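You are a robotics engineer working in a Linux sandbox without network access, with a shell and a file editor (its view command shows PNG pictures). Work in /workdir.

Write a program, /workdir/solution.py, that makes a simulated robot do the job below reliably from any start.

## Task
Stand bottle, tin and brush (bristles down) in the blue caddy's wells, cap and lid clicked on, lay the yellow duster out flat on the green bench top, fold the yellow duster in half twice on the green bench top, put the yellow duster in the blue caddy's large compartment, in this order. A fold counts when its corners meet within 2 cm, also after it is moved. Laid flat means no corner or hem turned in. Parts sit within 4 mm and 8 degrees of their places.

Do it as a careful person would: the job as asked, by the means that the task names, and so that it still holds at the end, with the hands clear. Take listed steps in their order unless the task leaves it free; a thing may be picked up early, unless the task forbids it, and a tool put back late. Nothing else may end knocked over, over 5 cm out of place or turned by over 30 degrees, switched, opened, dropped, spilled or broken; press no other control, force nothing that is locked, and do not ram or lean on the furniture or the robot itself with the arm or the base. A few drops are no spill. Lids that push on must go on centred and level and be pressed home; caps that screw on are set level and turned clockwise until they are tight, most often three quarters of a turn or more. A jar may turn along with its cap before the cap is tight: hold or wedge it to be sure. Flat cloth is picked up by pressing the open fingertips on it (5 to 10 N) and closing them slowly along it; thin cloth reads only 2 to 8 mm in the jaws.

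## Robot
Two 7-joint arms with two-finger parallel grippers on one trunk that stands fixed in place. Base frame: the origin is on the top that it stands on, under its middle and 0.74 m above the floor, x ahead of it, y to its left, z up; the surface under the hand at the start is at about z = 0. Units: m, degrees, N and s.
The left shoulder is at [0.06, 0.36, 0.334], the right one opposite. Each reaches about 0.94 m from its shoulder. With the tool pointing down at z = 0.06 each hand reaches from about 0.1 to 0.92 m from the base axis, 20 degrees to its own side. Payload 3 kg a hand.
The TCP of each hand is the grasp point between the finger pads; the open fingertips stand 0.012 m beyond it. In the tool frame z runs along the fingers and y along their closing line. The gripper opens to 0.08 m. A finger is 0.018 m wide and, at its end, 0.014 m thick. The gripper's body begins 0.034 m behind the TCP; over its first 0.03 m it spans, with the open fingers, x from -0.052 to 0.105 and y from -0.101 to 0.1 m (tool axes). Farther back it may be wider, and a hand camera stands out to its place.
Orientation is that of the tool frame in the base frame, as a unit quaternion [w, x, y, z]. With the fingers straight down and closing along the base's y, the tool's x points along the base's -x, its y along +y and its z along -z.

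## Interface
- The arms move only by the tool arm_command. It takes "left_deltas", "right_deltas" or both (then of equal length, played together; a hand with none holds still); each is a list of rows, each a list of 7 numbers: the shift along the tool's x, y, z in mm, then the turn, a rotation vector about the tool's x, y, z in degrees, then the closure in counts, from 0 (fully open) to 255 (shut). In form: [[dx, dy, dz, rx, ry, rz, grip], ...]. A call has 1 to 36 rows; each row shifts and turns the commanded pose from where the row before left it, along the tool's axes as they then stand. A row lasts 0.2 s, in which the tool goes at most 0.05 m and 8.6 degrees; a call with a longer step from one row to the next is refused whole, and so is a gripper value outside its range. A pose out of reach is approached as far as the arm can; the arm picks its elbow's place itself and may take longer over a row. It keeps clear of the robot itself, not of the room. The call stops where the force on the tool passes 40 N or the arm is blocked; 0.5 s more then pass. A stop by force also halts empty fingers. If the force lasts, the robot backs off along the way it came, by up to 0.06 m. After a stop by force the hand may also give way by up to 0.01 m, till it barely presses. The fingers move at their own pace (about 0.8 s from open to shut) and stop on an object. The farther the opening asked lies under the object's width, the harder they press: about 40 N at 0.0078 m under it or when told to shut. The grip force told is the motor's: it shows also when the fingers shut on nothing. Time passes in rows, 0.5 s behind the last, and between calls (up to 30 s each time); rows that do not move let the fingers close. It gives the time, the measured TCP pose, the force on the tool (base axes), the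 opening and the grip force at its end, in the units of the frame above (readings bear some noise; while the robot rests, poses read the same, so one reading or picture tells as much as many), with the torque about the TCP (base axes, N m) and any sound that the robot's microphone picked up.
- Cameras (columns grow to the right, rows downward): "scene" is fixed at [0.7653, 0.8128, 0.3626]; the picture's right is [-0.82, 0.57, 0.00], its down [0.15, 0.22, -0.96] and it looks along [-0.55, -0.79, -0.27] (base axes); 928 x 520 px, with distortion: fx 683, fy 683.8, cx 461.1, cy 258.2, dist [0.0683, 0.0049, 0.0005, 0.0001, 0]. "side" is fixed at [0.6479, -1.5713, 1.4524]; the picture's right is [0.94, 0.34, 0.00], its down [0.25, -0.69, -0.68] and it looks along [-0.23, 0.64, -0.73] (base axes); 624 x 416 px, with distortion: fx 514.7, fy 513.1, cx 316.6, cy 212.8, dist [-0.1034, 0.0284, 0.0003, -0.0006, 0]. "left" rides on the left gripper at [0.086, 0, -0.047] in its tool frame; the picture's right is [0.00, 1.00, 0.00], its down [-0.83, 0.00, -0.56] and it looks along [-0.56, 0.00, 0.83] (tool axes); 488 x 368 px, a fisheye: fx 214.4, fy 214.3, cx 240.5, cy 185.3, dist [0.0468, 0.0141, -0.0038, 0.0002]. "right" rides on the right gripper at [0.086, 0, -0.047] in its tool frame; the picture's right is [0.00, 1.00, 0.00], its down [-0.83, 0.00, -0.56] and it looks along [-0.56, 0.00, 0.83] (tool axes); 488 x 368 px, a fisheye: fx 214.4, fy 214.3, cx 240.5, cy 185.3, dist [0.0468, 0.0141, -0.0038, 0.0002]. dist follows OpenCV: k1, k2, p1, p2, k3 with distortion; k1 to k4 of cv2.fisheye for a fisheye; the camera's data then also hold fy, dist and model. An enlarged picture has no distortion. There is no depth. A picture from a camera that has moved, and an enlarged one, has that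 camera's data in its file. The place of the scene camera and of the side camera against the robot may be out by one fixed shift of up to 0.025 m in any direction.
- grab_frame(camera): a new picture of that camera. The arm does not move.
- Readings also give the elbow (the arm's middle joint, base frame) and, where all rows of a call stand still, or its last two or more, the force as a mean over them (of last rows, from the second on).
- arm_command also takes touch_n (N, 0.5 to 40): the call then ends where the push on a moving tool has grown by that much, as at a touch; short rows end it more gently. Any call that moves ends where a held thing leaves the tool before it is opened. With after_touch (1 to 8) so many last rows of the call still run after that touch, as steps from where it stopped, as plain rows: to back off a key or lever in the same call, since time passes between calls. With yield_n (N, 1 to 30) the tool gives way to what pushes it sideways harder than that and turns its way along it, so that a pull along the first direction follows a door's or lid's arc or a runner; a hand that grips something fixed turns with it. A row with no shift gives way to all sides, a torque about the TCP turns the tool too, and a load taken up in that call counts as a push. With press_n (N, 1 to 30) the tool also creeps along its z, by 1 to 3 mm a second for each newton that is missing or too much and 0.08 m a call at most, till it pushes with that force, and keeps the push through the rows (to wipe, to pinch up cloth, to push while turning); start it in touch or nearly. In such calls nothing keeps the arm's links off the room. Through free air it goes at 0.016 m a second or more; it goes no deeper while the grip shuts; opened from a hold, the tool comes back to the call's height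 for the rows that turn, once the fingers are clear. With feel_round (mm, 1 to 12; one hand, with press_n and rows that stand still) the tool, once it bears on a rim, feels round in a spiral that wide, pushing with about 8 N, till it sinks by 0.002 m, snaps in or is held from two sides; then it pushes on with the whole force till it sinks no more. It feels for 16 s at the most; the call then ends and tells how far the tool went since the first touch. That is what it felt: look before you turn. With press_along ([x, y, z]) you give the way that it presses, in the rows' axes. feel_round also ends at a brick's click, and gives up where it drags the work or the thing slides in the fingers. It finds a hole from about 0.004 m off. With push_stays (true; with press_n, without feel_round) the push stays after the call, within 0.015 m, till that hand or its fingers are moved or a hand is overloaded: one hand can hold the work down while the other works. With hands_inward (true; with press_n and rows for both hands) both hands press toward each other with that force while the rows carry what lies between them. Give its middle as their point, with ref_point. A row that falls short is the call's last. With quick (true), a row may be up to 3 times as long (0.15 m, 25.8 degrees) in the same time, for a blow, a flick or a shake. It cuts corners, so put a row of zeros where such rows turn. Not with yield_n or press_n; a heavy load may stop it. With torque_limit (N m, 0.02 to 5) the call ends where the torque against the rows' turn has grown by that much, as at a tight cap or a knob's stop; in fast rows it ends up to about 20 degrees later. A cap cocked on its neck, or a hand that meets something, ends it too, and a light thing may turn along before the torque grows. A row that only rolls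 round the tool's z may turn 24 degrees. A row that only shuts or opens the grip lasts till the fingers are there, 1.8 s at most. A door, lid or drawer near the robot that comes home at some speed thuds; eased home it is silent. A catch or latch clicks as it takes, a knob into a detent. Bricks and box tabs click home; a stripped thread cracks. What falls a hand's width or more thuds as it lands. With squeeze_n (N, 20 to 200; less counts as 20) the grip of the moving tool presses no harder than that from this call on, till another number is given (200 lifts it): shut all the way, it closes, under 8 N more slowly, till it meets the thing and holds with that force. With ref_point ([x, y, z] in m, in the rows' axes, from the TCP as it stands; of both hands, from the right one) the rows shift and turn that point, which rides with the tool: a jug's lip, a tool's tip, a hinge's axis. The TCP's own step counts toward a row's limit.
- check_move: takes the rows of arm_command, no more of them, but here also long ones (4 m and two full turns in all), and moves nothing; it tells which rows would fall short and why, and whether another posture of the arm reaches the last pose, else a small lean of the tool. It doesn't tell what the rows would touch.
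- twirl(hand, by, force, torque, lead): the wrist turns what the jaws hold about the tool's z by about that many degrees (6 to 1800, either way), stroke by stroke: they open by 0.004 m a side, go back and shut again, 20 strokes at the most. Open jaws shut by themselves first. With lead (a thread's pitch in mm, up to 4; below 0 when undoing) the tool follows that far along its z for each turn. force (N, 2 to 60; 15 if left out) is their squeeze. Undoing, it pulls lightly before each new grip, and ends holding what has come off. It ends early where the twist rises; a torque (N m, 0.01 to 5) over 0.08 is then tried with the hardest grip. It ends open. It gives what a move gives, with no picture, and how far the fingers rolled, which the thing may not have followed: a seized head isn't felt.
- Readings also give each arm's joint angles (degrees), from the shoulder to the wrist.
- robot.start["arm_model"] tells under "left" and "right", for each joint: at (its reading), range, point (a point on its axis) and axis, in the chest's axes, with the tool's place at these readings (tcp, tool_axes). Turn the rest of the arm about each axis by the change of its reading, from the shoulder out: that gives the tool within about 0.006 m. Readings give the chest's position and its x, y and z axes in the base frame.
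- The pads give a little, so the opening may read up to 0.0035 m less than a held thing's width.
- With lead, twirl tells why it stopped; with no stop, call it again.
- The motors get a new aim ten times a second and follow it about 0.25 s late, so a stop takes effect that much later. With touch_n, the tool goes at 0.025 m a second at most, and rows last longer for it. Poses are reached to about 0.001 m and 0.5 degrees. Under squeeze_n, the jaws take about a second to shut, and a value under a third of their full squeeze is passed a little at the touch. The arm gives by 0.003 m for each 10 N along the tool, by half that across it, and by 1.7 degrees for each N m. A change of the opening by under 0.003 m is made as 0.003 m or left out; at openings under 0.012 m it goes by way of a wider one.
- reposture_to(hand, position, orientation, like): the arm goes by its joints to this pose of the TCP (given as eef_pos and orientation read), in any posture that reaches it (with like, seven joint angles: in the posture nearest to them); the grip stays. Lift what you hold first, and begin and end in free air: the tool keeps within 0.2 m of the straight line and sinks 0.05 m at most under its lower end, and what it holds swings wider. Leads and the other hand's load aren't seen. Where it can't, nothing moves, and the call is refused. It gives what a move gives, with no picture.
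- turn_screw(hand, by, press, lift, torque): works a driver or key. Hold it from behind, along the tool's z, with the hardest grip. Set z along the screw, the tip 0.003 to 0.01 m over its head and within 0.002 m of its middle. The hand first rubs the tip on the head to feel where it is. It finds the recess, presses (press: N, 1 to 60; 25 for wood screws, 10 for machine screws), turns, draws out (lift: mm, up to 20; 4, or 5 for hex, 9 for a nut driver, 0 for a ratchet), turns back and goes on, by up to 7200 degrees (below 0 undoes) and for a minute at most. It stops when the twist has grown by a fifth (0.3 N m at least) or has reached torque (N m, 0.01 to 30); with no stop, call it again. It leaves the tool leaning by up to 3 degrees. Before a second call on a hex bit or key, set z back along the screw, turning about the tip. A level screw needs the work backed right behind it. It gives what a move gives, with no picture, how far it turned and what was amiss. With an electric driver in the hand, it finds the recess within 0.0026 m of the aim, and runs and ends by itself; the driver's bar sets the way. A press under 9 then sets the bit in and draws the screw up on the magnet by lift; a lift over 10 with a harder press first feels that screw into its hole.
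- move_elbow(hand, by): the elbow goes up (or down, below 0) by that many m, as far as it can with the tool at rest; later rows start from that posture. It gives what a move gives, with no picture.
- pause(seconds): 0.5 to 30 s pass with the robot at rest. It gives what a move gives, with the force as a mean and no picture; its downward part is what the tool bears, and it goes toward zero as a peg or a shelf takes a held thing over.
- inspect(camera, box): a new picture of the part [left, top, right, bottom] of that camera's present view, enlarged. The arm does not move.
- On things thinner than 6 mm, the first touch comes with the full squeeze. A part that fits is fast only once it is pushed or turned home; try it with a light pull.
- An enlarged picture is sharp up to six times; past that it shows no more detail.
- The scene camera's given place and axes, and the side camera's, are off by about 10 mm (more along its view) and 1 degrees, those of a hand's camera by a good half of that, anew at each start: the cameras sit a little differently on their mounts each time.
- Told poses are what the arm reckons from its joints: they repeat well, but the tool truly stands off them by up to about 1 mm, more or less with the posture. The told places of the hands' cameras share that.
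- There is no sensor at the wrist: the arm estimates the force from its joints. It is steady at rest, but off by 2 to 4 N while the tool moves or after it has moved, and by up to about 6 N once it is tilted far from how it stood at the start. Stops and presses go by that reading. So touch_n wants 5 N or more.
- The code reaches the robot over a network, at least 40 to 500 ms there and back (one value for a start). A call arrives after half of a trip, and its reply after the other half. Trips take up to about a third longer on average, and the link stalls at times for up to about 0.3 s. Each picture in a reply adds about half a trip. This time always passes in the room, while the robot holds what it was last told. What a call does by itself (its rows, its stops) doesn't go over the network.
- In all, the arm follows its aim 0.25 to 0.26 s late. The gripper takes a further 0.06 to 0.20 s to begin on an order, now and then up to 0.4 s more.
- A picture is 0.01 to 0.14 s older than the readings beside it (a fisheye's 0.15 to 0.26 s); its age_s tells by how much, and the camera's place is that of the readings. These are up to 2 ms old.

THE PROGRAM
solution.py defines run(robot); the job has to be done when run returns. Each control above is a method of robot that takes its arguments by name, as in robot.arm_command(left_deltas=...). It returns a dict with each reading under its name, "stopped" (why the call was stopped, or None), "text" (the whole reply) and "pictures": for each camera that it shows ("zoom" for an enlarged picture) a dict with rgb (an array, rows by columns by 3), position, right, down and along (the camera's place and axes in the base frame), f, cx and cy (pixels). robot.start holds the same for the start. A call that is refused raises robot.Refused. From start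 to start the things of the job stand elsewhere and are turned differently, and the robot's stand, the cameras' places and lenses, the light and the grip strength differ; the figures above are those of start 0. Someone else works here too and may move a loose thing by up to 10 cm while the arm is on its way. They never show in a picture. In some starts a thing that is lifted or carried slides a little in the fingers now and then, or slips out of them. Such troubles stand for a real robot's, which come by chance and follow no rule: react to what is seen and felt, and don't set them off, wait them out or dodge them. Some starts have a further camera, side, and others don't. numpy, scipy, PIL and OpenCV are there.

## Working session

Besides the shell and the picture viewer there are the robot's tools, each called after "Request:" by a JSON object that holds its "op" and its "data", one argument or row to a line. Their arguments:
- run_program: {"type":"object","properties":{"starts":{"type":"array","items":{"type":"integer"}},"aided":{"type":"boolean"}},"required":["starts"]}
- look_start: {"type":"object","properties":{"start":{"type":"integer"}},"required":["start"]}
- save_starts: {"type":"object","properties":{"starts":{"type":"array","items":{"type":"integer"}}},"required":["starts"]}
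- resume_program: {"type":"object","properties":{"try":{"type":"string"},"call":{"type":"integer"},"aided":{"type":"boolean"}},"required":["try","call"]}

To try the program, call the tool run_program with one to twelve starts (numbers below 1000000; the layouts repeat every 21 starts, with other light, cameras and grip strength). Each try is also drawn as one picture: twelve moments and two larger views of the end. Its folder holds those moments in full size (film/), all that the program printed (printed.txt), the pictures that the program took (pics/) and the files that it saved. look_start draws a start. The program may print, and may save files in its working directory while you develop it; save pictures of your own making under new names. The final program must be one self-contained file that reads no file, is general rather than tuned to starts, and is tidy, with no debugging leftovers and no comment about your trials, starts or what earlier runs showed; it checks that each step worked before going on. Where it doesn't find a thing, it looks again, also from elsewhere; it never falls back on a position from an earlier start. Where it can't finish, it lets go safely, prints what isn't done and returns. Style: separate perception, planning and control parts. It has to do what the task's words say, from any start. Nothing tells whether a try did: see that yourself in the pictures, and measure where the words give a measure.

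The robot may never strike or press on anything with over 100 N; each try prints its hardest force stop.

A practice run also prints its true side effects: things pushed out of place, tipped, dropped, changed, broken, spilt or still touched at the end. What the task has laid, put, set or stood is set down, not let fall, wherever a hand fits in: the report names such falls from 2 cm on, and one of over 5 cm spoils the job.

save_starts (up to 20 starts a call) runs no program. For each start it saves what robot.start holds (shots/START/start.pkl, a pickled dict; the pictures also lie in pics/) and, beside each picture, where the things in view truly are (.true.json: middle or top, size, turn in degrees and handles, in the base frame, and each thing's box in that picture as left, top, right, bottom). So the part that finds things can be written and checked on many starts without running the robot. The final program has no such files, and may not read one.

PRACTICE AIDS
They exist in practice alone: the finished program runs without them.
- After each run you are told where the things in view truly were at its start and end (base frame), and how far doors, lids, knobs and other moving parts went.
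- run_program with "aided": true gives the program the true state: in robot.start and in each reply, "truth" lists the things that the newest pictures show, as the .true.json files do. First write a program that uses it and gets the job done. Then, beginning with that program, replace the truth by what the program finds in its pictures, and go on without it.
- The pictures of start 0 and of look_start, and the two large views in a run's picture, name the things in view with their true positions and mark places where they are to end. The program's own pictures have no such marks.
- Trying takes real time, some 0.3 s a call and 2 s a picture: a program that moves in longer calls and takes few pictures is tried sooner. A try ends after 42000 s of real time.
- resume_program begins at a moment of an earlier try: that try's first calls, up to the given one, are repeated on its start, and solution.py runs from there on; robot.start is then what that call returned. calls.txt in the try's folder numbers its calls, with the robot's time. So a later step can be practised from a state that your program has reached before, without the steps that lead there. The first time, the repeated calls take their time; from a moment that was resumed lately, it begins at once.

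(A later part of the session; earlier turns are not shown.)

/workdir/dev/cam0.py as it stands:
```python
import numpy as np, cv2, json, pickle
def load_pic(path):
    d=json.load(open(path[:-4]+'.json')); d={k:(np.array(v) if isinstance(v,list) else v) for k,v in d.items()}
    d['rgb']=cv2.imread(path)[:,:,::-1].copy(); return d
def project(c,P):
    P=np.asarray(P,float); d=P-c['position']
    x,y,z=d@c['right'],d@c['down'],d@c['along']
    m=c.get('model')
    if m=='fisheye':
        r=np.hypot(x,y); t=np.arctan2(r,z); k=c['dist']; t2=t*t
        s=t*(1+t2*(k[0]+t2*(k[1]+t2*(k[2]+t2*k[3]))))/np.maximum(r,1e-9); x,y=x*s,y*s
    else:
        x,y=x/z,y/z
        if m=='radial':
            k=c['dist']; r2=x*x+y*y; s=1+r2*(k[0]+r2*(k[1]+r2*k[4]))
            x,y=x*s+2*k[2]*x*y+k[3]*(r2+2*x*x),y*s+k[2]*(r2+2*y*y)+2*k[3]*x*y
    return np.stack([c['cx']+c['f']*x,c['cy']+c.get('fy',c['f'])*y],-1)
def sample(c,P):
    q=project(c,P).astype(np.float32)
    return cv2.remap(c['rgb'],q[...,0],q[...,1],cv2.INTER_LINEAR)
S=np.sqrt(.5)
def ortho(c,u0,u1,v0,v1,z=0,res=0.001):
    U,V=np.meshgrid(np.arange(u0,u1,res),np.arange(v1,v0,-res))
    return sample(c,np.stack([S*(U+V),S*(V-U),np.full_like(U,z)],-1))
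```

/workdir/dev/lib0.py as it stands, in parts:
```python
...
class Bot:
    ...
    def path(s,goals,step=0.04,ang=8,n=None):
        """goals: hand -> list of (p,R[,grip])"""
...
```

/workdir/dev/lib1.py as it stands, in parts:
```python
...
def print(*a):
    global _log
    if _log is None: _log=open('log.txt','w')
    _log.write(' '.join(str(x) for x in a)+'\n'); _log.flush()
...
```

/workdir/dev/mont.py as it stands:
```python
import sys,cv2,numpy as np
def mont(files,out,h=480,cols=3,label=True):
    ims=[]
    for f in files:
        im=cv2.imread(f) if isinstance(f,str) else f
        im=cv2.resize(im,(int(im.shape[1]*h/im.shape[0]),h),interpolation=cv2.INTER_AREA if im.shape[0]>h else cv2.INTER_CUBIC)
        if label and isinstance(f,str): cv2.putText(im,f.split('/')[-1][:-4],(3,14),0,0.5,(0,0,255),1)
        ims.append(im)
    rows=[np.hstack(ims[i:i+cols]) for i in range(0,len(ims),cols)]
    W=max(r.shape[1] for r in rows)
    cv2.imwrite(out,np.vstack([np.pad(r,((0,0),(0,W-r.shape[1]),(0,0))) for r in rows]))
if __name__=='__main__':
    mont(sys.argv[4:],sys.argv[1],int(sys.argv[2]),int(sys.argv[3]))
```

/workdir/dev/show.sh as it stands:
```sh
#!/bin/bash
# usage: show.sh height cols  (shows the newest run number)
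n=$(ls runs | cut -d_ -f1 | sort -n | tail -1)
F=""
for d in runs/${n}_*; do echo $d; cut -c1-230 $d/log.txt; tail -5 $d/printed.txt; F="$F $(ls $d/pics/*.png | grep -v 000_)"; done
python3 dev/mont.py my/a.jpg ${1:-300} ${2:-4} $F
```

```bash
cd /workdir && bash dev/show.sh 400 2
```

```text
runs/024_start0
 t 3.0 w9 l [-0.1247  0.7495  0.2926] [-0.6  4.8 -0.6] F [-0.6, -0.1, -0.9] gap 0.08 gf 0.0 q [ 44 -37 -69 135 -43  68 -47]
 t 3.0 w9 r [0.4328 0.287  0.3107] [45.1 -0.1  0.1] F [-0.2, -0.7, -0.3] gap 0.08 gf 0.1 q [-23  -6  52 126   6  58  25]
 t 5.7 w17 l [-0.1247  0.7494  0.2928] [-0.4  4.8 -0.7] F [-0.5, -0.3, -1.2] gap 0.08 gf 0.1 q [ 44 -37 -69 135 -43  68 -47]
 t 5.7 w17 r [0.1193 0.27   0.1604] [169.9   0.3   0. ] F [-0.9, 1.8, 0.1] gap 0.08 gf 0.1 q [  6  20  59 133 -27  40 -41]
right hand would fall short: row 4 (row 4: the arm would meet the robot's body; short by 0.053 m and 0.0 degrees; no clear posture reaches the last pose from here; it does with the tool turned by [11.0, -11.0, 0.0] degrees about t
bot -0.112 0.148 -15 ['ok', 'ok', 'ok', "5:ot's body:0.055"]
bot -0.112 0.148 0 ['ok', 'ok', "4:ot's body:0.048", "5:ot's body:0.052"]
bot -0.112 0.148 15 ['4:other arm:0.048', '3:other arm:0.074', '3:other arm:0.082', "5:ot's body:0.057"]
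bot -0.106 0.113 -15 ['ok', 'ok', 'ok', 'ok']
bot -0.106 0.113 0 ['ok', 'ok', 'ok', 'ok']
bot -0.106 0.113 15 ['5:other arm:0.045', '3:other arm:0.027', '3:other arm:0.035', "5:ot's body:0.019"]
bot -0.07 0.14 -15 ['ok', 'ok', 'ok', 'ok']
bot -0.07 0.14 0 ['ok', 'ok', 'ok', 'ok']
bot -0.07 0.14 15 ['ok', '3:other arm:0.014', 'ok', 'ok']
bot -0.087 0.11 -15 ["5:ot's body:0.01", 'ok', 'ok', 'ok']
bot -0.087 0.11 0 ['ok', 'ok', 'ok', 'ok']
bot -0.087 0.11 15 ['ok', '4:other arm:0.043', 'ok', "5:ot's body:0.019"]
tin -0.071 0.228 -15 ['ok', 'ok', 'ok', "4:ot's body:0.016"]
tin -0.071 0.228 0 ['ok', 'ok', 'ok', "4:ot's body:0.028"]
tin -0.071 0.228 15 ["4:ot's body:0.009", '3:other arm:0.022', '3:other arm:0.029', "4:ot's body:0.041"]
lid -0.069 0.309 -15 ["4:ot's body:0.042", "4:ot's body:0.043", 'ok', "5:ot's body:0.05"]
lid -0.069 0.309 0 ["4:ot's body:0.052", "3:ot's body:0.012", "3:ot's body:0.013", "4:ot's body:0.015"]
lid -0.069 0.309 15 ["4:ot's body:0.063", '3:other arm:0.026', '3:other arm:0.032', "4:ot's body:0.031"]
brush -0.068 0.345 -15 ["4:ot's body:0.048", "3:ot's body:0.009", 'ok', 'ok']
brush -0.068 0.345 0 ["4:ot's body:0.054", "3:ot's body:0.02", "3:ot's body:0.007", "4:ot's body:0.006"]
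brush -0.068 0.345 15 ["4:ot's body:0.058", "3:ot's body:0.034", '3:other arm:0.031', '4:other arm:0.022']
brush -0.066 0.375 -15 ["4:ot's body:0.041", "3:ot's body:0.012", 'ok', 'ok']
brush -0.066 0.375 0 ["4:ot's body:0.044", "3:ot's body:0.022", 'ok', 'ok']
brush -0.066 0.375 15 ["4:ot's body:0.045", "3:ot's body:0.034", '3:other arm:0.028', '4:other arm:0.02']
cap -0.04 0.152 -15 ['ok', 'ok', 'ok', 'ok']
cap -0.04 0.152 0 ['ok', 'ok', 'ok', 'ok']
cap -0.04 0.152 15 ['ok', 'ok', 'ok', 'ok']
cap -0.016 0.119 -15 ["6:ot's body:0.003", 'ok', "5:ot's body:0.047", 'ok']
cap -0.016 0.119 0 ['ok', 'ok', "5:ot's body:0.043", "6:ot's body:0.024"]
cap -0.016 0.119 15 ['ok', 'ok', "5:ot's body:0.033", "6:ot's body:0.04"]
 t 5.7 w183 l [-0.1247  0.7494  0.2928] [-0.4  4.8 -0.7] F [-0.5, -0.3, -1.2] gap 0.08 gf 0.1 q [ 44 -37 -69 135 -43  68 -47]
 t 5.7 w183 r [0.1193 0.27   0.1604] [169.9   0.3   0. ] F [-0.9, 1.8, 0.1] gap 0.08 gf 0.1 q [  6  20  59 133 -27  40 -41]
runs/024_start4
 t 3.4 w12 l [-0.1887  0.785   0.257 ] [27.2  1.3  6.7] F [1.4, -1.1, 0.3] gap 0.0801 gf 0.1 q [ 45 -19 -85 130 -19  60 -46]
 t 3.4 w12 r [0.5479 0.3569 0.2976] [44.8  0.  -0.1] F [-0.3, 0.2, 0.1] gap 0.0801 gf 0.0 q [ 18  14   4 105  -1  61  22]
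 t 6.1 w20 l [-0.1884  0.785   0.2569] [27.3  1.3  6.7] F [0.6, -0.4, 0.0] gap 0.0801 gf 0.1 q [ 45 -19 -85 130 -19  60 -46]
 t 6.1 w20 r [0.1203 0.2687 0.159 ] [170.    0.2  -0.3] F [0.7, -0.6, -2.0] gap 0.0801 gf 0.1 q [ 35  11  29 134  -9  36 -53]
right hand would fall short: row 4 (row 4: the arm would meet the robot's body; short by 0.056 m and 0.0 degrees; no clear posture reaches the last pose from here; it does with the tool turned by [11.0, -11.0, 0.0] degrees about t
bot -0.112 0.148 -15 ['ok', 'ok', 'ok', "5:ot's body:0.058"]
bot -0.112 0.148 0 ['ok', 'ok', "4:ot's body:0.05", "5:ot's body:0.053"]
bot -0.112 0.148 15 ['4:other arm:0.052', '3:other arm:0.079', '3:other arm:0.089', '4:other arm:0.049']
bot -0.106 0.113 -15 ['ok', 'ok', 'ok', 'ok']
bot -0.106 0.113 0 ['ok', 'ok', 'ok', 'ok']
bot -0.106 0.113 15 ['5:other arm:0.055', '3:other arm:0.036', '3:other arm:0.045', "5:ot's body:0.008"]
bot -0.07 0.14 -15 ['ok', 'ok', 'ok', 'ok']
bot -0.07 0.14 0 ['ok', 'ok', 'ok', 'ok']
bot -0.07 0.14 15 ['ok', '3:other arm:0.023', '4:other arm:0.059', 'ok']
bot -0.087 0.11 -15 ["5:ot's body:0.007", 'ok', 'ok', 'ok']
bot -0.087 0.11 0 ['ok', 'ok', 'ok', 'ok']
bot -0.087 0.11 15 ['5:other arm:0.007', '4:other arm:0.055', 'ok', "5:ot's body:0.018"]
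tin -0.071 0.228 -15 ['ok', 'ok', 'ok', "4:ot's body:0.016"]
tin -0.071 0.228 0 ['ok', 'ok', "4:ot's body:0.047", "4:ot's body:0.029"]
tin -0.071 0.228 15 ["4:ot's body:0.009", '3:other arm:0.025', '3:other arm:0.034', "4:ot's body:0.042"]
lid -0.069 0.309 -15 ["4:ot's body:0.042", "4:ot's body:0.04", 'ok', "5:ot's body:0.052"]
lid -0.069 0.309 0 ["4:ot's body:0.052", "3:ot's body:0.012", "3:ot's body:0.013", "4:ot's body:0.015"]
lid -0.069 0.309 15 ["4:ot's body:0.063", '3:other arm:0.026', '3:other arm:0.035', "4:ot's body:0.031"]
brush -0.068 0.345 -15 ["4:ot's body:0.048", "3:ot's body:0.009", 'ok', 'ok']
brush -0.068 0.345 0 ["4:ot's body:0.054", "3:ot's body:0.02", "3:ot's body:0.007", "4:ot's body:0.006"]
brush -0.068 0.345 15 ["4:ot's body:0.058", "3:ot's body:0.034", '3:other arm:0.034', '4:other arm:0.025']
brush -0.066 0.375 -15 ["4:ot's body:0.041", "3:ot's body:0.01", 'ok', 'ok']
brush -0.066 0.375 0 ["4:ot's body:0.044", "3:ot's body:0.022", 'ok', 'ok']
brush -0.066 0.375 15 ["4:ot's body:0.044", "3:ot's body:0.034", '3:other arm:0.029', '4:other arm:0.023']
cap -0.04 0.152 -15 ['ok', 'ok', 'ok', 'ok']
cap -0.04 0.152 0 ['ok', 'ok', 'ok', 'ok']
cap -0.04 0.152 15 ['ok', 'ok', 'ok', 'ok']
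cap -0.016 0.119 -15 ["6:ot's body:0.008", 'ok', "5:ot's body:0.052", 'ok']
cap -0.016 0.119 0 ['ok', 'ok', "5:ot's body:0.043", "6:ot's body:0.021"]
cap -0.016 0.119 15 ['ok', 'ok', "5:ot's body:0.033", "6:ot's body:0.039"]
 t 6.1 w175 l [-0.1884  0.785   0.2569] [27.3  1.3  6.7] F [0.6, -0.4, 0.0] gap 0.0801 gf 0.1 q [ 45 -19 -85 130 -19  60 -46]
 t 6.1 w175 r [0.1203 0.2687 0.159 ] [170.    0.2  -0.3] F [0.7, -0.6, -2.0] gap 0.0801 gf 0.1 q [ 35  11  29 134  -9  36 -53]
```

```bash
cd /workdir
cat > dev/fit0.py <<'E'
import sys; sys.path.insert(0,'/workdir/dev')
from cam0 import *
from scipy.optimize import least_squares
from scipy.spatial.transform import Rotation as Rot
from scipy.ndimage import gaussian_filter1d
np.set_printoptions(precision=4,suppress=True,linewidth=200)
B=np.array([[S,-S,0],[S,S,0],[0,0,1]])  # base -> uv
def tobench(c):
    c=dict(c); c['pos']=B@c['position']; c['A']=B@np.stack([c['right'],c['down'],c['along']],1); return c
def corr(c,m):
    d=dict(c); A=c['A']@Rot.from_rotvec(m[3:]).as_matrix()
    d['position']=c['pos']+c['A']@m[:3]; d['right'],d['down'],d['along']=A.T; return d
def circle(cx,cy,r,z,n=48,sign=1):
    a=np.arange(n)*2*np.pi/n; N=np.stack([np.cos(a),np.sin(a),0*a],1)
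    return np.array([cx,cy,z])+r*N, sign*N
def rect(cx,cy,a,b,z,step=0.005,sign=1,m=0.006):
    P=[];N=[]
    for ax,h,l,n in((0,a,b,2),(1,b,a,2)):
        for s in(-1,1):
            t=np.linspace(-l+m,l-m,20 if max(a,b)>0.05 else 8)
            p=np.zeros((len(t),3)); p[:,ax]=s*h; p[:,1-ax]=t; nn=np.zeros_like(p); nn[:,ax]=s*sign
            P.append(p+[cx,cy,z]);N.append(nn)
    return np.vstack(P),np.vstack(N)
def find(c,P,N,reach,feat=None):
    T=np.cross(N,[0,0,1.]); q=project(c,P); t=project(c,P+1e-4*T)-q; t/=np.linalg.norm(t,axis=1,keepdims=True)
    n=np.stack([t[:,1],-t[:,0]],1); o=project(c,P+1e-4*N)-q; sc=(o*n).sum(1)/1e-4; n*=np.sign(sc)[:,None]; sc=abs(sc)
    R=np.maximum(reach*sc,2.5); s=np.linspace(-1,1,41)
    g=q[:,None]+n[:,None]*(R[:,None]*s)[...,None]
    im=c.setdefault('fl',cv2.GaussianBlur(c['rgb'].astype(np.float32),(0,0),0.8))
    pr=0
    for k in(-1.5,0,1.5):
        h=(g+k*t[:,None]).astype(np.float32)
        pr=pr+(cv2.remap(im,(h[...,0]+0.7*n[:,None,0]).astype(np.float32),(h[...,1]+0.7*n[:,None,1]).astype(np.float32),cv2.INTER_CUBIC)-cv2.remap(im,(h[...,0]-0.7*n[:,None,0]).astype(np.float32),(h[...,1]-0.7*n[:,None,1]).astype(np.float32),cv2.INTER_CUBIC))/3
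    e=np.linalg.norm(pr,axis=2) if feat is None else np.maximum((pr*feat[:,None]).sum(2),0)
    i=np.argmax(e*np.exp(-0.5*s**2),1); ii=np.clip(i,1,39); r=np.arange(len(i))
    a,b_,d=e[r,ii-1],e[r,ii],e[r,ii+1]; f=np.clip((a-d)/(2*np.minimum(a-2*b_+d,-1e-6)),-1,1)
    H,W=im.shape[:2]
    ok=(i==ii)&(b_>2.5)&(g[...,0].min(1)>2)&(g[...,0].max(1)<W-3)&(g[...,1].min(1)>2)&(g[...,1].max(1)<H-3)&((P-c['position'])@c['along']>0.02)
    return q+n*(R*(s[ii]+f*0.05))[:,None],n,ok,sc
def draw(c,P,scale=2,col=(0,0,255)):
    im=cv2.resize(c['rgb'][:,:,::-1],None,fx=scale,fy=scale,interpolation=cv2.INTER_CUBIC)
    for x,y in project(c,P):
        if abs(x)<3000 and abs(y)<3000: cv2.circle(im,(int((x+.5)*scale*16-8),int((y+.5)*scale*16-8)),16,col,-1,cv2.LINE_AA,4)
    return im
E
cat > dev/a4.py <<'E'
from fit0 import *
from mont import mont
names=['006_right','009_right','013_right','007_zoom','010_zoom','014_zoom','017_zoom','021_zoom','024_zoom']
C={k:[tobench(load_pic(f'runs/023_start{k}/pics/{n}.png')) for n in names] for k in(0,4)}
# stage 1: outer rectangle only
GB=np.array([0,.707,-.707])
M={}
for k in C:
    m=np.zeros(6); P,N=rect(.62,.24,.11,.145,.0255)
    for reach in(0.016,0.008,0.003,0.002):
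        obs=[find(corr(c,m),P,N,reach,np.tile(GB,(len(P),1))) for c in C[k][:6]]
        def res(m): return np.concatenate([(((project(corr(c,m),P)-t)*n).sum(1)/sc*1000)[ok] for c,(t,n,ok,sc) in zip(C[k],obs)])
        s=least_squares(res,m,loss='soft_l1',f_scale=0.5,x_scale=[.001]*3+[.003]*3); m=s.x
        print(k,reach,m[:3]*1000,np.degrees(m[3:]),np.median(abs(s.fun)),len(s.fun))
    M[k]=m
pickle.dump(M,open('my/M.pkl','wb'))
ims=[]
for z in (0.02,0.028):
  for i in (3,4,5):
    c=corr(C[0][i],M[0]); 
    U,V=np.meshgrid(np.arange(.5,.74,.0004),np.arange(.19,.09,-.0004))
    im=sample(c,np.stack([U,V,0*U+z],-1))[:,:,::-1].copy()
    im=(255*(im/255.)**0.7).astype(np.uint8)
    for u in np.arange(0.5,0.75,0.01):
        x=int(round((u-0.5)/0.0004)); cv2.line(im,(x,0),(x,250),(0,0,255) if round(u*100)%5==0 else (90,90,200),1) if 0 else None
        for v in np.arange(0.1,0.19,0.01): cv2.circle(im,(x,int(round((0.19-v)/0.0004))),1,(0,0,255) if round(u*100)%5==0 or round(v*100)%5==0 else (0,255,255),-1)
    ims.append(im)
mont([ims[i] for i in(0,3,1,4,2,5)],'my/a.jpg',300,2)
E
PYTHONPATH=dev python3 dev/a4.py
```

```text
Traceback (most recent call last):
  File "/workdir/dev/a4.py", line 1, in <module>
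    from fit0 import *
  File "/workdir/dev/fit0.py", line 2, in <module>
    from cam0 import *
  File "/workdir/dev/cam0.py", line 1, in <module>
    import numpy as np, cv2, json, pickle
ModuleNotFoundError: No module named 'cv2'
```

View /workdir/my/a.jpg

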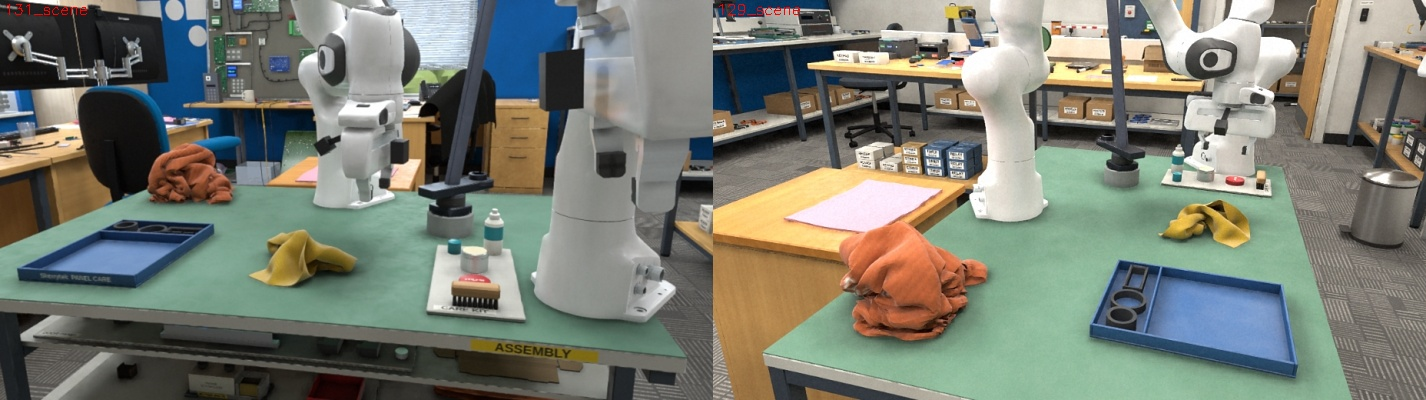

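```bash
cd /workdir && python3 dev/a4.py
```

```text
0 0.016 [ 2.8524 -0.3115  0.4631] [0.1289 0.2973 0.4291] 0.4084290375521621 348
0 0.008 [ 2.6582 -0.2388  0.5031] [0.1503 0.3271 0.4095] 0.40840737922676384 356
0 0.003 [ 2.7591 -0.2961  0.4063] [0.1417 0.3034 0.4173] 0.3848720192232473 357
0 0.002 [ 2.7683 -0.2797  0.4145] [0.144  0.3024 0.4183] 0.40777888281391694 357
4 0.016 [-0.4947  4.2545 -8.1067] [ 0.4963 -0.5006 -0.2962] 0.3733685716948207 345
4 0.008 [-1.0832  4.298  -8.1005] [ 0.507  -0.4173 -0.2614] 0.3701549158819184 356
4 0.003 [-1.2136  4.287  -8.1282] [ 0.5113 -0.4032 -0.2454] 0.34246034074667914 361
4 0.002 [-1.0169  4.1816 -8.1323] [ 0.496  -0.4359 -0.2439] 0.33625361624813216 361
```

View /workdir/my/a.jpg

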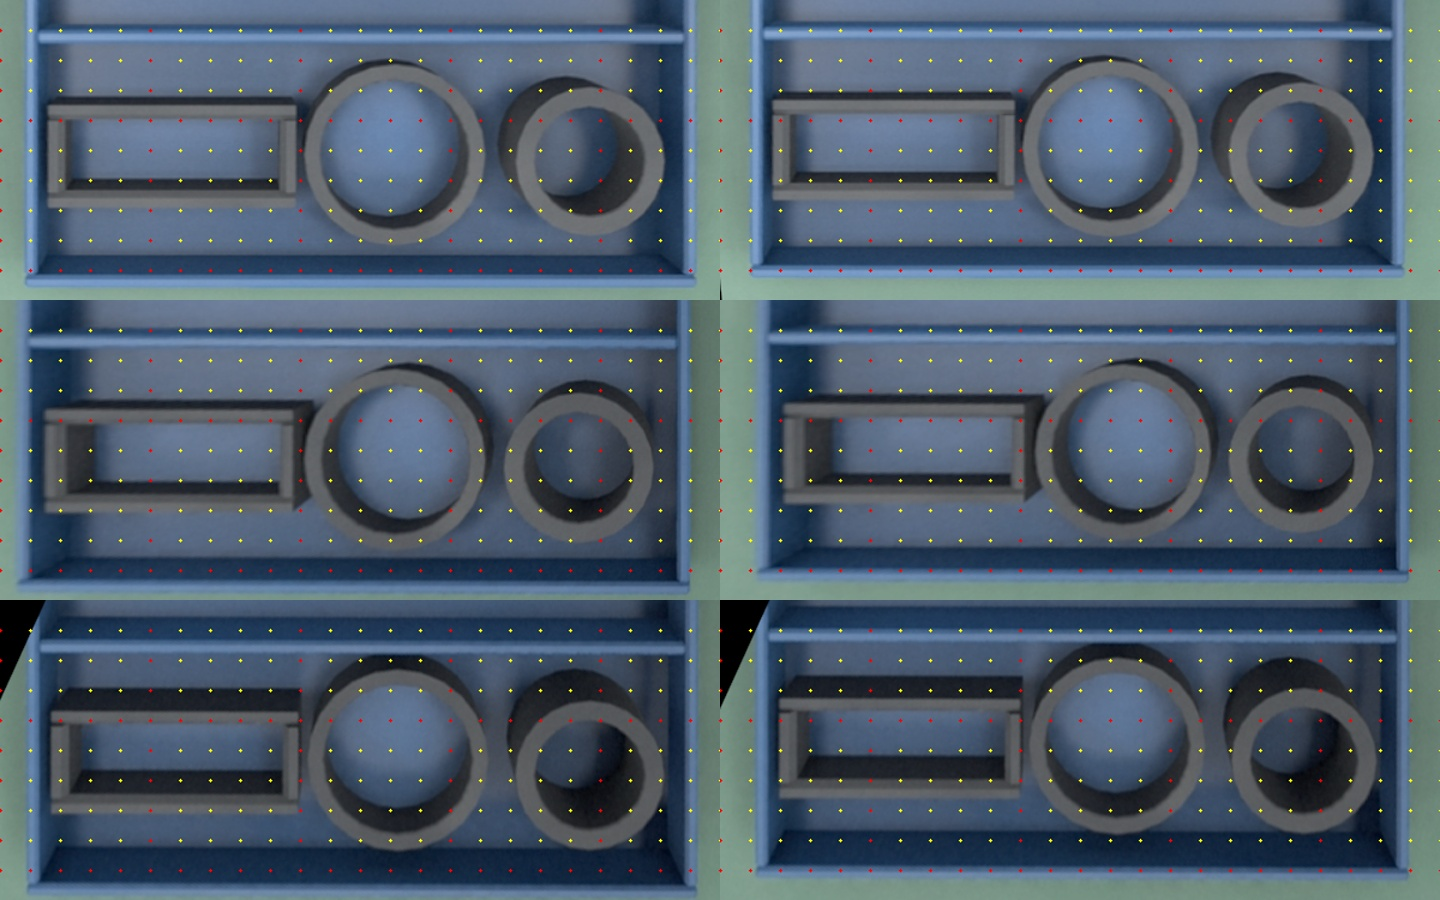

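```bash
cd /workdir && cat > dev/a5.py <<'E'
from fit0 import *
from mont import mont
names=['006_right','009_right','013_right','007_zoom','010_zoom','014_zoom','017_zoom','021_zoom','024_zoom']
C={k:[tobench(load_pic(f'runs/023_start{k}/pics/{n}.png')) for n in names] for k in(0,4)}
M=pickle.load(open('my/M.pkl','rb'))
G=dict(ca=.11,cb=.145,su=.557,sv=.139,sao=.0415,sbo=.0175,sai=.0365,sbi=.0125,sz=.024,tu=.631,tv=.139,tro=.030,tri=.025,tz=.022,bu=.692,bv=.139,bro=.024,bri=.018,bz=.034)
K=list(G)
def model(g):
    g=dict(zip(K,g))
    parts=[rect(.62,.24,g['ca'],g['cb'],.0255),rect(g['su'],g['sv'],g['sao'],g['sbo'],g['sz'],m=.006),rect(g['su'],g['sv'],g['sai'],g['sbi'],g['sz'],sign=-1,m=.003),
      circle(g['tu'],g['tv'],g['tro'],g['tz']),circle(g['tu'],g['tv'],g['tri'],g['tz'],sign=-1),circle(g['bu'],g['bv'],g['bro'],g['bz']),circle(g['bu'],g['bv'],g['bri'],g['bz'],sign=-1)]
    return np.vstack([p[0] for p in parts]),np.vstack([p[1] for p in parts]),np.concatenate([[i]*len(p[0]) for i,p in enumerate(parts)])
def view(k,i,x):
    j=(0,4).index(k); c=corr(C[k][i],x[len(K)+6*j:len(K)+6*j+6])
    g=[0,1,2,0,1,2,3,4,5][i]
    c['position']=c['position']+x[len(K)+12+(j*6+g)*3:][:3]
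    return c
x=np.concatenate([list(G.values()),M[0],M[4],np.zeros(36)])
for reach in(0.003,0.002,0.0015,0.001,0.001):
    P,N,I=model(x[:len(K)]); obs=[]
    for k in C:
        for i in range(9):
            c=view(k,i,x)
            hid=((c['position']-P)*N).sum(1)/np.linalg.norm(c['position']-P,axis=1)
            F=np.where((I==0)[:,None],[0,.707,-.707],np.where((hid<0)[:,None],[-.4,0,.9],[-.577]*3))
            t,n,ok,sc=find(c,P,N,reach,F)
            ok&=(abs(hid)>0.1)&((I>0)|(hid<0))
            if i<3: ok&=I==0
            obs.append((k,i,t,n,ok,sc))
    def res(x):
        P=model(x[:len(K)])[0]
        return np.concatenate([(((project(view(k,i,x),P)-t)*n).sum(1)/sc*1000)[ok] for k,i,t,n,ok,sc in obs]+[x[-36:]*1000*0.5])
    s=least_squares(res,x,loss='soft_l1',f_scale=0.3,x_scale=0.001,max_nfev=12); x=s.x
    print(reach,np.median(abs(s.fun)),len(s.fun),{k:round(v*1000,2) for k,v in zip(K,x.tolist())})
for j in(0,1): m=x[len(K)+6*j:][:6]; print(m[:3]*1000,np.degrees(m[3:])); M[(0,4)[j]]=m
print(x[-36:].reshape(-1,3)*1000)
pickle.dump(M,open('my/M2.pkl','wb'))
P=model(x[:len(K)])[0]
mont([draw(view(k,i,x),P) for k,i in((0,6),(0,7),(0,8),(4,6),(4,7),(4,8))],'my/a.jpg',560,3)
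E
python3 dev/a5.py
```

```text
Traceback (most recent call last):
  File "/workdir/dev/a5.py", line 33, in <module>
    s=least_squares(res,x,loss='soft_l1',f_scale=0.3,x_scale=0.001,max_nfev=12); x=s.x
  File "/workdir/dev/a5.py", line 32, in res
    return np.concatenate([(((project(view(k,i,x),P)-t)*n).sum(1)/sc*1000)[ok] for k,i,t,n,ok,sc in obs]+[x[-36:]*1000*0.5])
                              ~~~~~~~~~~~~~~~~~~~~~~^~
ValueError: operands could not be broadcast together with shapes (384,2) (336,2) 
```

View /workdir/my/a.jpg

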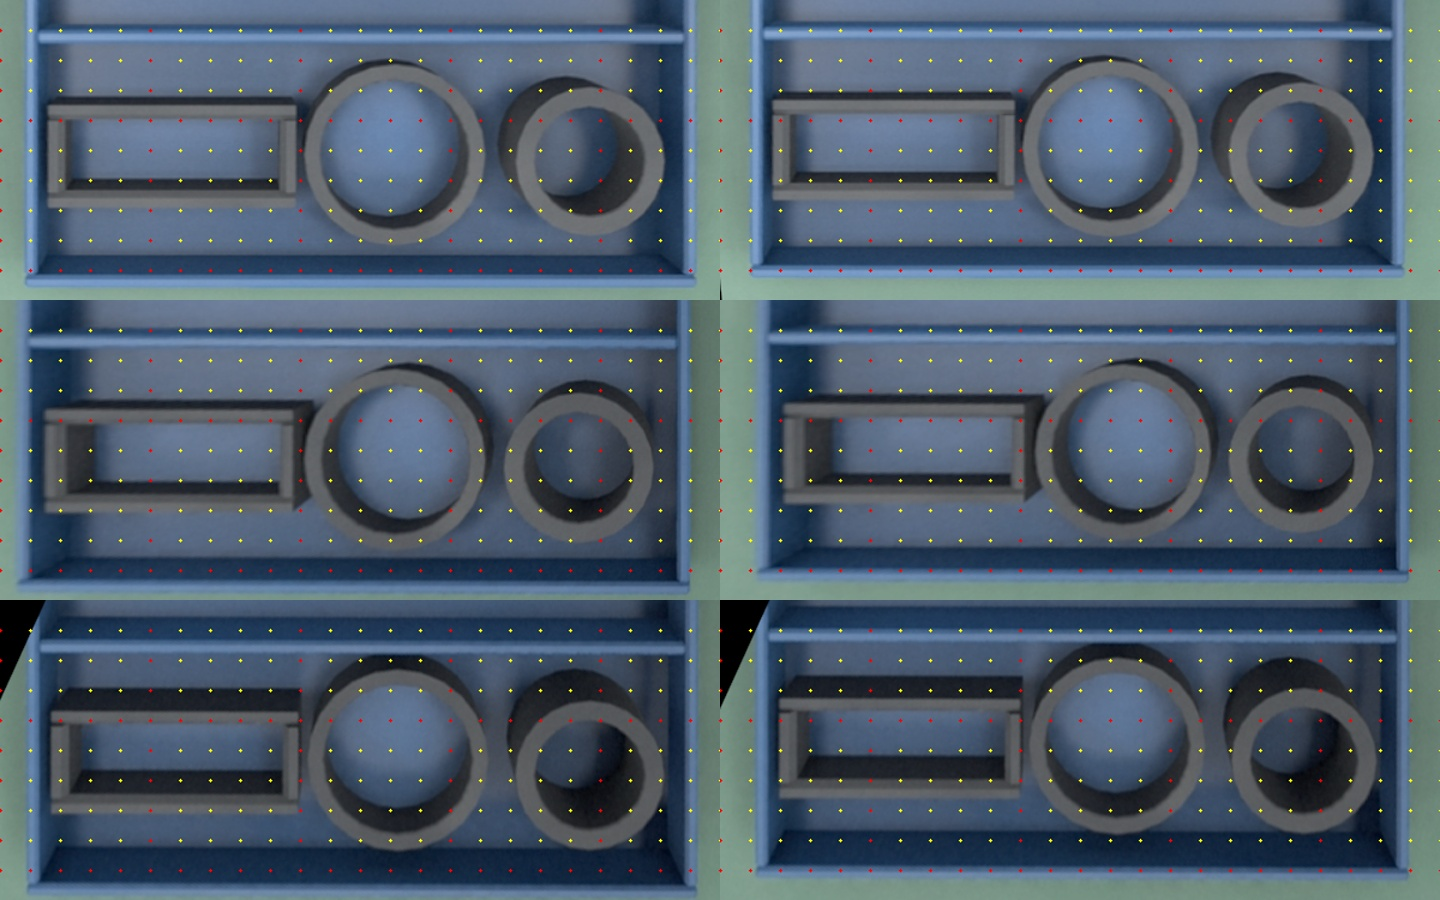

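```bash
cd /workdir && cat >> dev/fit0.py <<'E'
class Sol: pass
def gn(res,x,soft=0.3,it=4):
    x=np.array(x,float)
    for _ in range(it):
        r=res(x); J=np.stack([(res(x+1e-6*e)-r)/1e-6 for e in np.eye(len(x))],1); w=1/(1+(r/soft)**2)
        x=x-np.linalg.solve(J.T@(J*w[:,None])+1e2*np.eye(len(x)),J.T@(w*r))
    s=Sol(); s.x=x; s.fun=res(x); return s
E
sed -i "s/s=least_squares(res,x,loss='soft_l1',f_scale=0.3,x_scale=0.001,max_nfev=12)/s=gn(res,x,reach*400)/" dev/a5.py; python3 dev/a5.py
```

```text
0.003 0.30308329272467804 2341 {'ca': 109.84, 'cb': 144.67, 'su': 556.52, 'sv': 137.85, 'sao': 42.58, 'sbo': 16.6, 'sai': 36.89, 'sbi': 11.7, 'sz': 22.54, 'tu': 631.74, 'tv': 137.58, 'tro': 29.74, 'tri': 24.51, 'tz': 21.09, 'bu': 692.61, 'bv': 139.31, 'bro': 23.75, 'bri': 17.1, 'bz': 33.41}
0.002 0.21577536092109595 2317 {'ca': 110.09, 'cb': 145.03, 'su': 556.35, 'sv': 137.3, 'sao': 42.48, 'sbo': 16.74, 'sai': 36.97, 'sbi': 11.67, 'sz': 22.03, 'tu': 631.89, 'tv': 137.22, 'tro': 29.82, 'tri': 24.54, 'tz': 20.92, 'bu': 693.46, 'bv': 138.02, 'bro': 23.95, 'bri': 17.24, 'bz': 31.1}
0.0015 0.1802865162436955 2351 {'ca': 110.13, 'cb': 145.1, 'su': 556.25, 'sv': 137.12, 'sao': 42.44, 'sbo': 16.78, 'sai': 37.05, 'sbi': 11.67, 'sz': 21.73, 'tu': 631.95, 'tv': 137.24, 'tro': 29.83, 'tri': 24.55, 'tz': 21.09, 'bu': 693.84, 'bv': 137.36, 'bro': 24.01, 'bri': 17.39, 'bz': 29.74}
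0.001 0.1663216889160275 2346 {'ca': 110.06, 'cb': 145.03, 'su': 556.02, 'sv': 136.96, 'sao': 42.52, 'sbo': 16.81, 'sai': 37.19, 'sbi': 11.63, 'sz': 21.13, 'tu': 631.97, 'tv': 137.3, 'tro': 29.82, 'tri': 24.55, 'tz': 21.15, 'bu': 693.85, 'bv': 137.3, 'bro': 24.0, 'bri': 17.44, 'bz': 29.49}
0.001 0.16366105299620803 2336 {'ca': 110.02, 'cb': 144.99, 'su': 555.87, 'sv': 136.85, 'sao': 42.59, 'sbo': 16.88, 'sai': 37.28, 'sbi': 11.63, 'sz': 20.78, 'tu': 631.97, 'tv': 137.29, 'tro': 29.81, 'tri': 24.54, 'tz': 21.1, 'bu': 693.84, 'bv': 137.3, 'bro': 23.99, 'bri': 17.45, 'bz': 29.43}
[ 2.5284 -1.1627  0.2514] [-0.0672  0.3876  0.3693]
[-2.9841  2.711  -8.6323] [ 0.198  -0.155  -0.1061]
[[ 0.6483 -1.8616  0.2926]
 [ 0.0546 -0.0422 -0.3883]
 [-0.4418 -0.1894 -0.8488]
 [-0.0072 -0.139   0.469 ]
 [ 0.0717 -0.1558  0.4753]
 [-0.1179 -0.4    -0.2334]
 [-0.2227 -0.4034  0.6546]
 [-0.0607  0.2036 -0.0739]
 [ 0.0776  0.8874 -0.7232]
 [-3.6748 -2.9444 -9.9975]
 [-0.251   0.1015  1.0641]
 [-0.3133  0.0584 -0.0506]]
```

View /workdir/my/a.jpg

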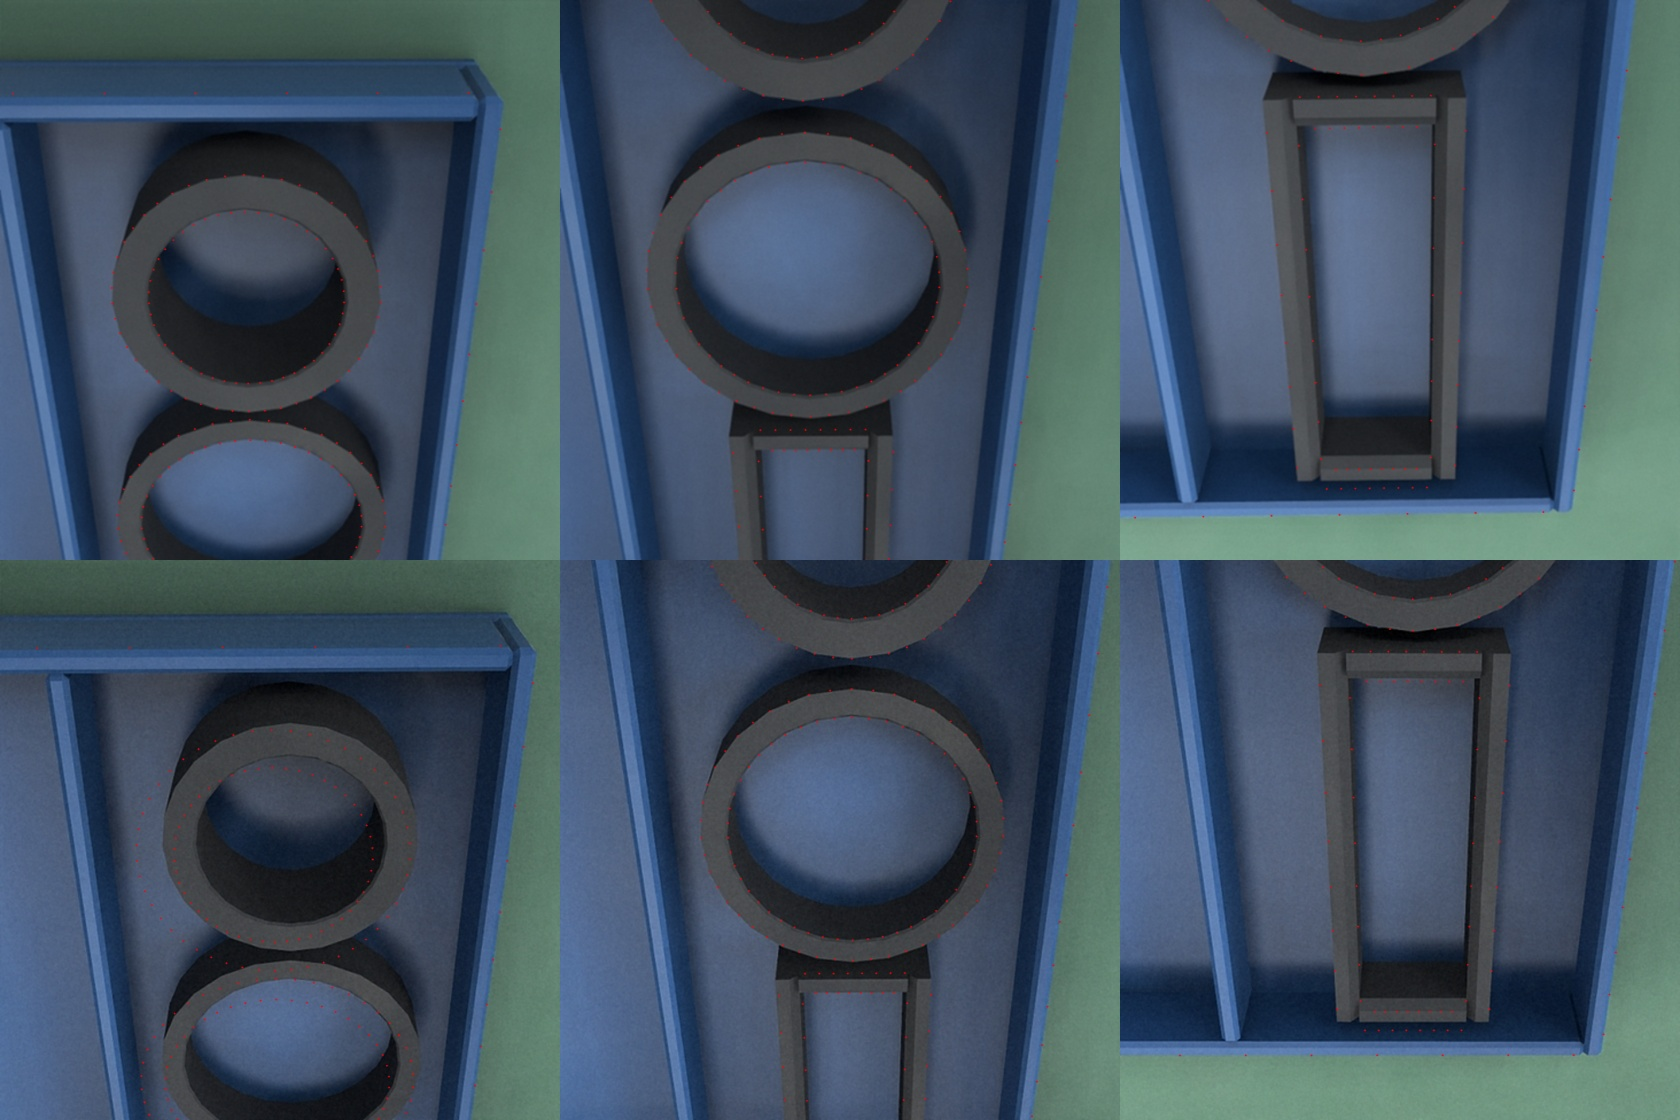

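```bash
cd /workdir && python3 - <<'E'
import re
s=open('dev/a5.py').read()
s=re.sub(r"G=dict\(.*\)\n","G=dict(ca=.11,cb=.145,su=.558,sv=.1375,sao=.0415,sbo=.0172,sai=.0358,sbi=.0118,sz=.023,tu=.632,tv=.1375,tro=.030,tri=.0245,tz=.0215,bu=.694,bv=.1375,bro=.024,bri=.0175,bz=.030)\n",s,count=1)
s=s.replace("M=pickle.load(open('my/M.pkl','rb'))","M=pickle.load(open('my/M2.pkl','rb'))").replace("pickle.dump(M,open('my/M2.pkl','wb'))","pickle.dump(M,open('my/M3.pkl','wb'))")
s=s.replace("(0.003,0.002,0.0015,0.001,0.001)","(0.002,0.0015,0.001,0.001)").replace("[x[-36:]*1000*0.5]","[x[-36:]*1000*0.25]*8")
s=s.replace("mont([draw(view(k,i,x),P) for k,i in((0,6),(0,7),(0,8),(4,6),(4,7),(4,8))],'my/a.jpg',560,3)","mont([draw(view(k,i,x),P)[100:900,150:850] for k,i in((4,6),(4,8))],'my/a.jpg',800,3)")
open('dev/a5.py','w').write(s)
E
python3 dev/a5.py
```

```text
0.002 0.1690624018893227 2639 {'ca': 110.13, 'cb': 145.17, 'su': 557.98, 'sv': 137.19, 'sao': 40.99, 'sbo': 16.84, 'sai': 35.56, 'sbi': 11.74, 'sz': 22.32, 'tu': 631.97, 'tv': 137.11, 'tro': 29.84, 'tri': 24.55, 'tz': 20.92, 'bu': 694.0, 'bv': 137.13, 'bro': 23.96, 'bri': 17.5, 'bz': 29.23}
0.0015 0.1480088117224481 2681 {'ca': 110.12, 'cb': 145.14, 'su': 557.92, 'sv': 136.97, 'sao': 40.63, 'sbo': 16.84, 'sai': 35.52, 'sbi': 11.66, 'sz': 21.52, 'tu': 631.97, 'tv': 137.09, 'tro': 29.84, 'tri': 24.58, 'tz': 20.82, 'bu': 693.97, 'bv': 137.08, 'bro': 23.98, 'bri': 17.51, 'bz': 29.05}
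0.001 0.12834054779208398 2653 {'ca': 110.03, 'cb': 145.1, 'su': 558.36, 'sv': 136.93, 'sao': 39.86, 'sbo': 16.82, 'sai': 35.67, 'sbi': 11.63, 'sz': 21.23, 'tu': 632.01, 'tv': 137.01, 'tro': 29.84, 'tri': 24.58, 'tz': 20.59, 'bu': 694.0, 'bv': 137.0, 'bro': 23.98, 'bri': 17.52, 'bz': 28.79}
0.001 0.12521346705690317 2681 {'ca': 110.08, 'cb': 145.14, 'su': 558.51, 'sv': 136.94, 'sao': 39.6, 'sbo': 16.81, 'sai': 35.68, 'sbi': 11.64, 'sz': 21.34, 'tu': 632.01, 'tv': 136.97, 'tro': 29.85, 'tri': 24.59, 'tz': 20.58, 'bu': 694.02, 'bv': 136.96, 'bro': 23.98, 'bri': 17.52, 'bz': 28.81}
[ 2.9818 -1.6881  0.1171] [-0.1302  0.3067  0.352 ]
[-2.6263  2.71   -8.9335] [ 0.1925 -0.219  -0.1267]
[[ 0.6499 -1.7595  0.4342]
 [ 0.0794 -0.0897 -0.0781]
 [-0.4898 -0.207  -0.4659]
 [-0.1276 -0.2679  0.1097]
 [-0.18   -0.2787 -0.0216]
 [-0.2366 -0.2966  0.1718]
 [-0.2451 -0.4815  0.3056]
 [ 0.0222  0.143  -0.0437]
 [ 0.083   0.8469 -0.6813]
 [-0.4851 -0.049   0.4572]
 [-0.3069 -0.0821  0.2191]
 [-0.3387  0.0831 -0.0829]]
```

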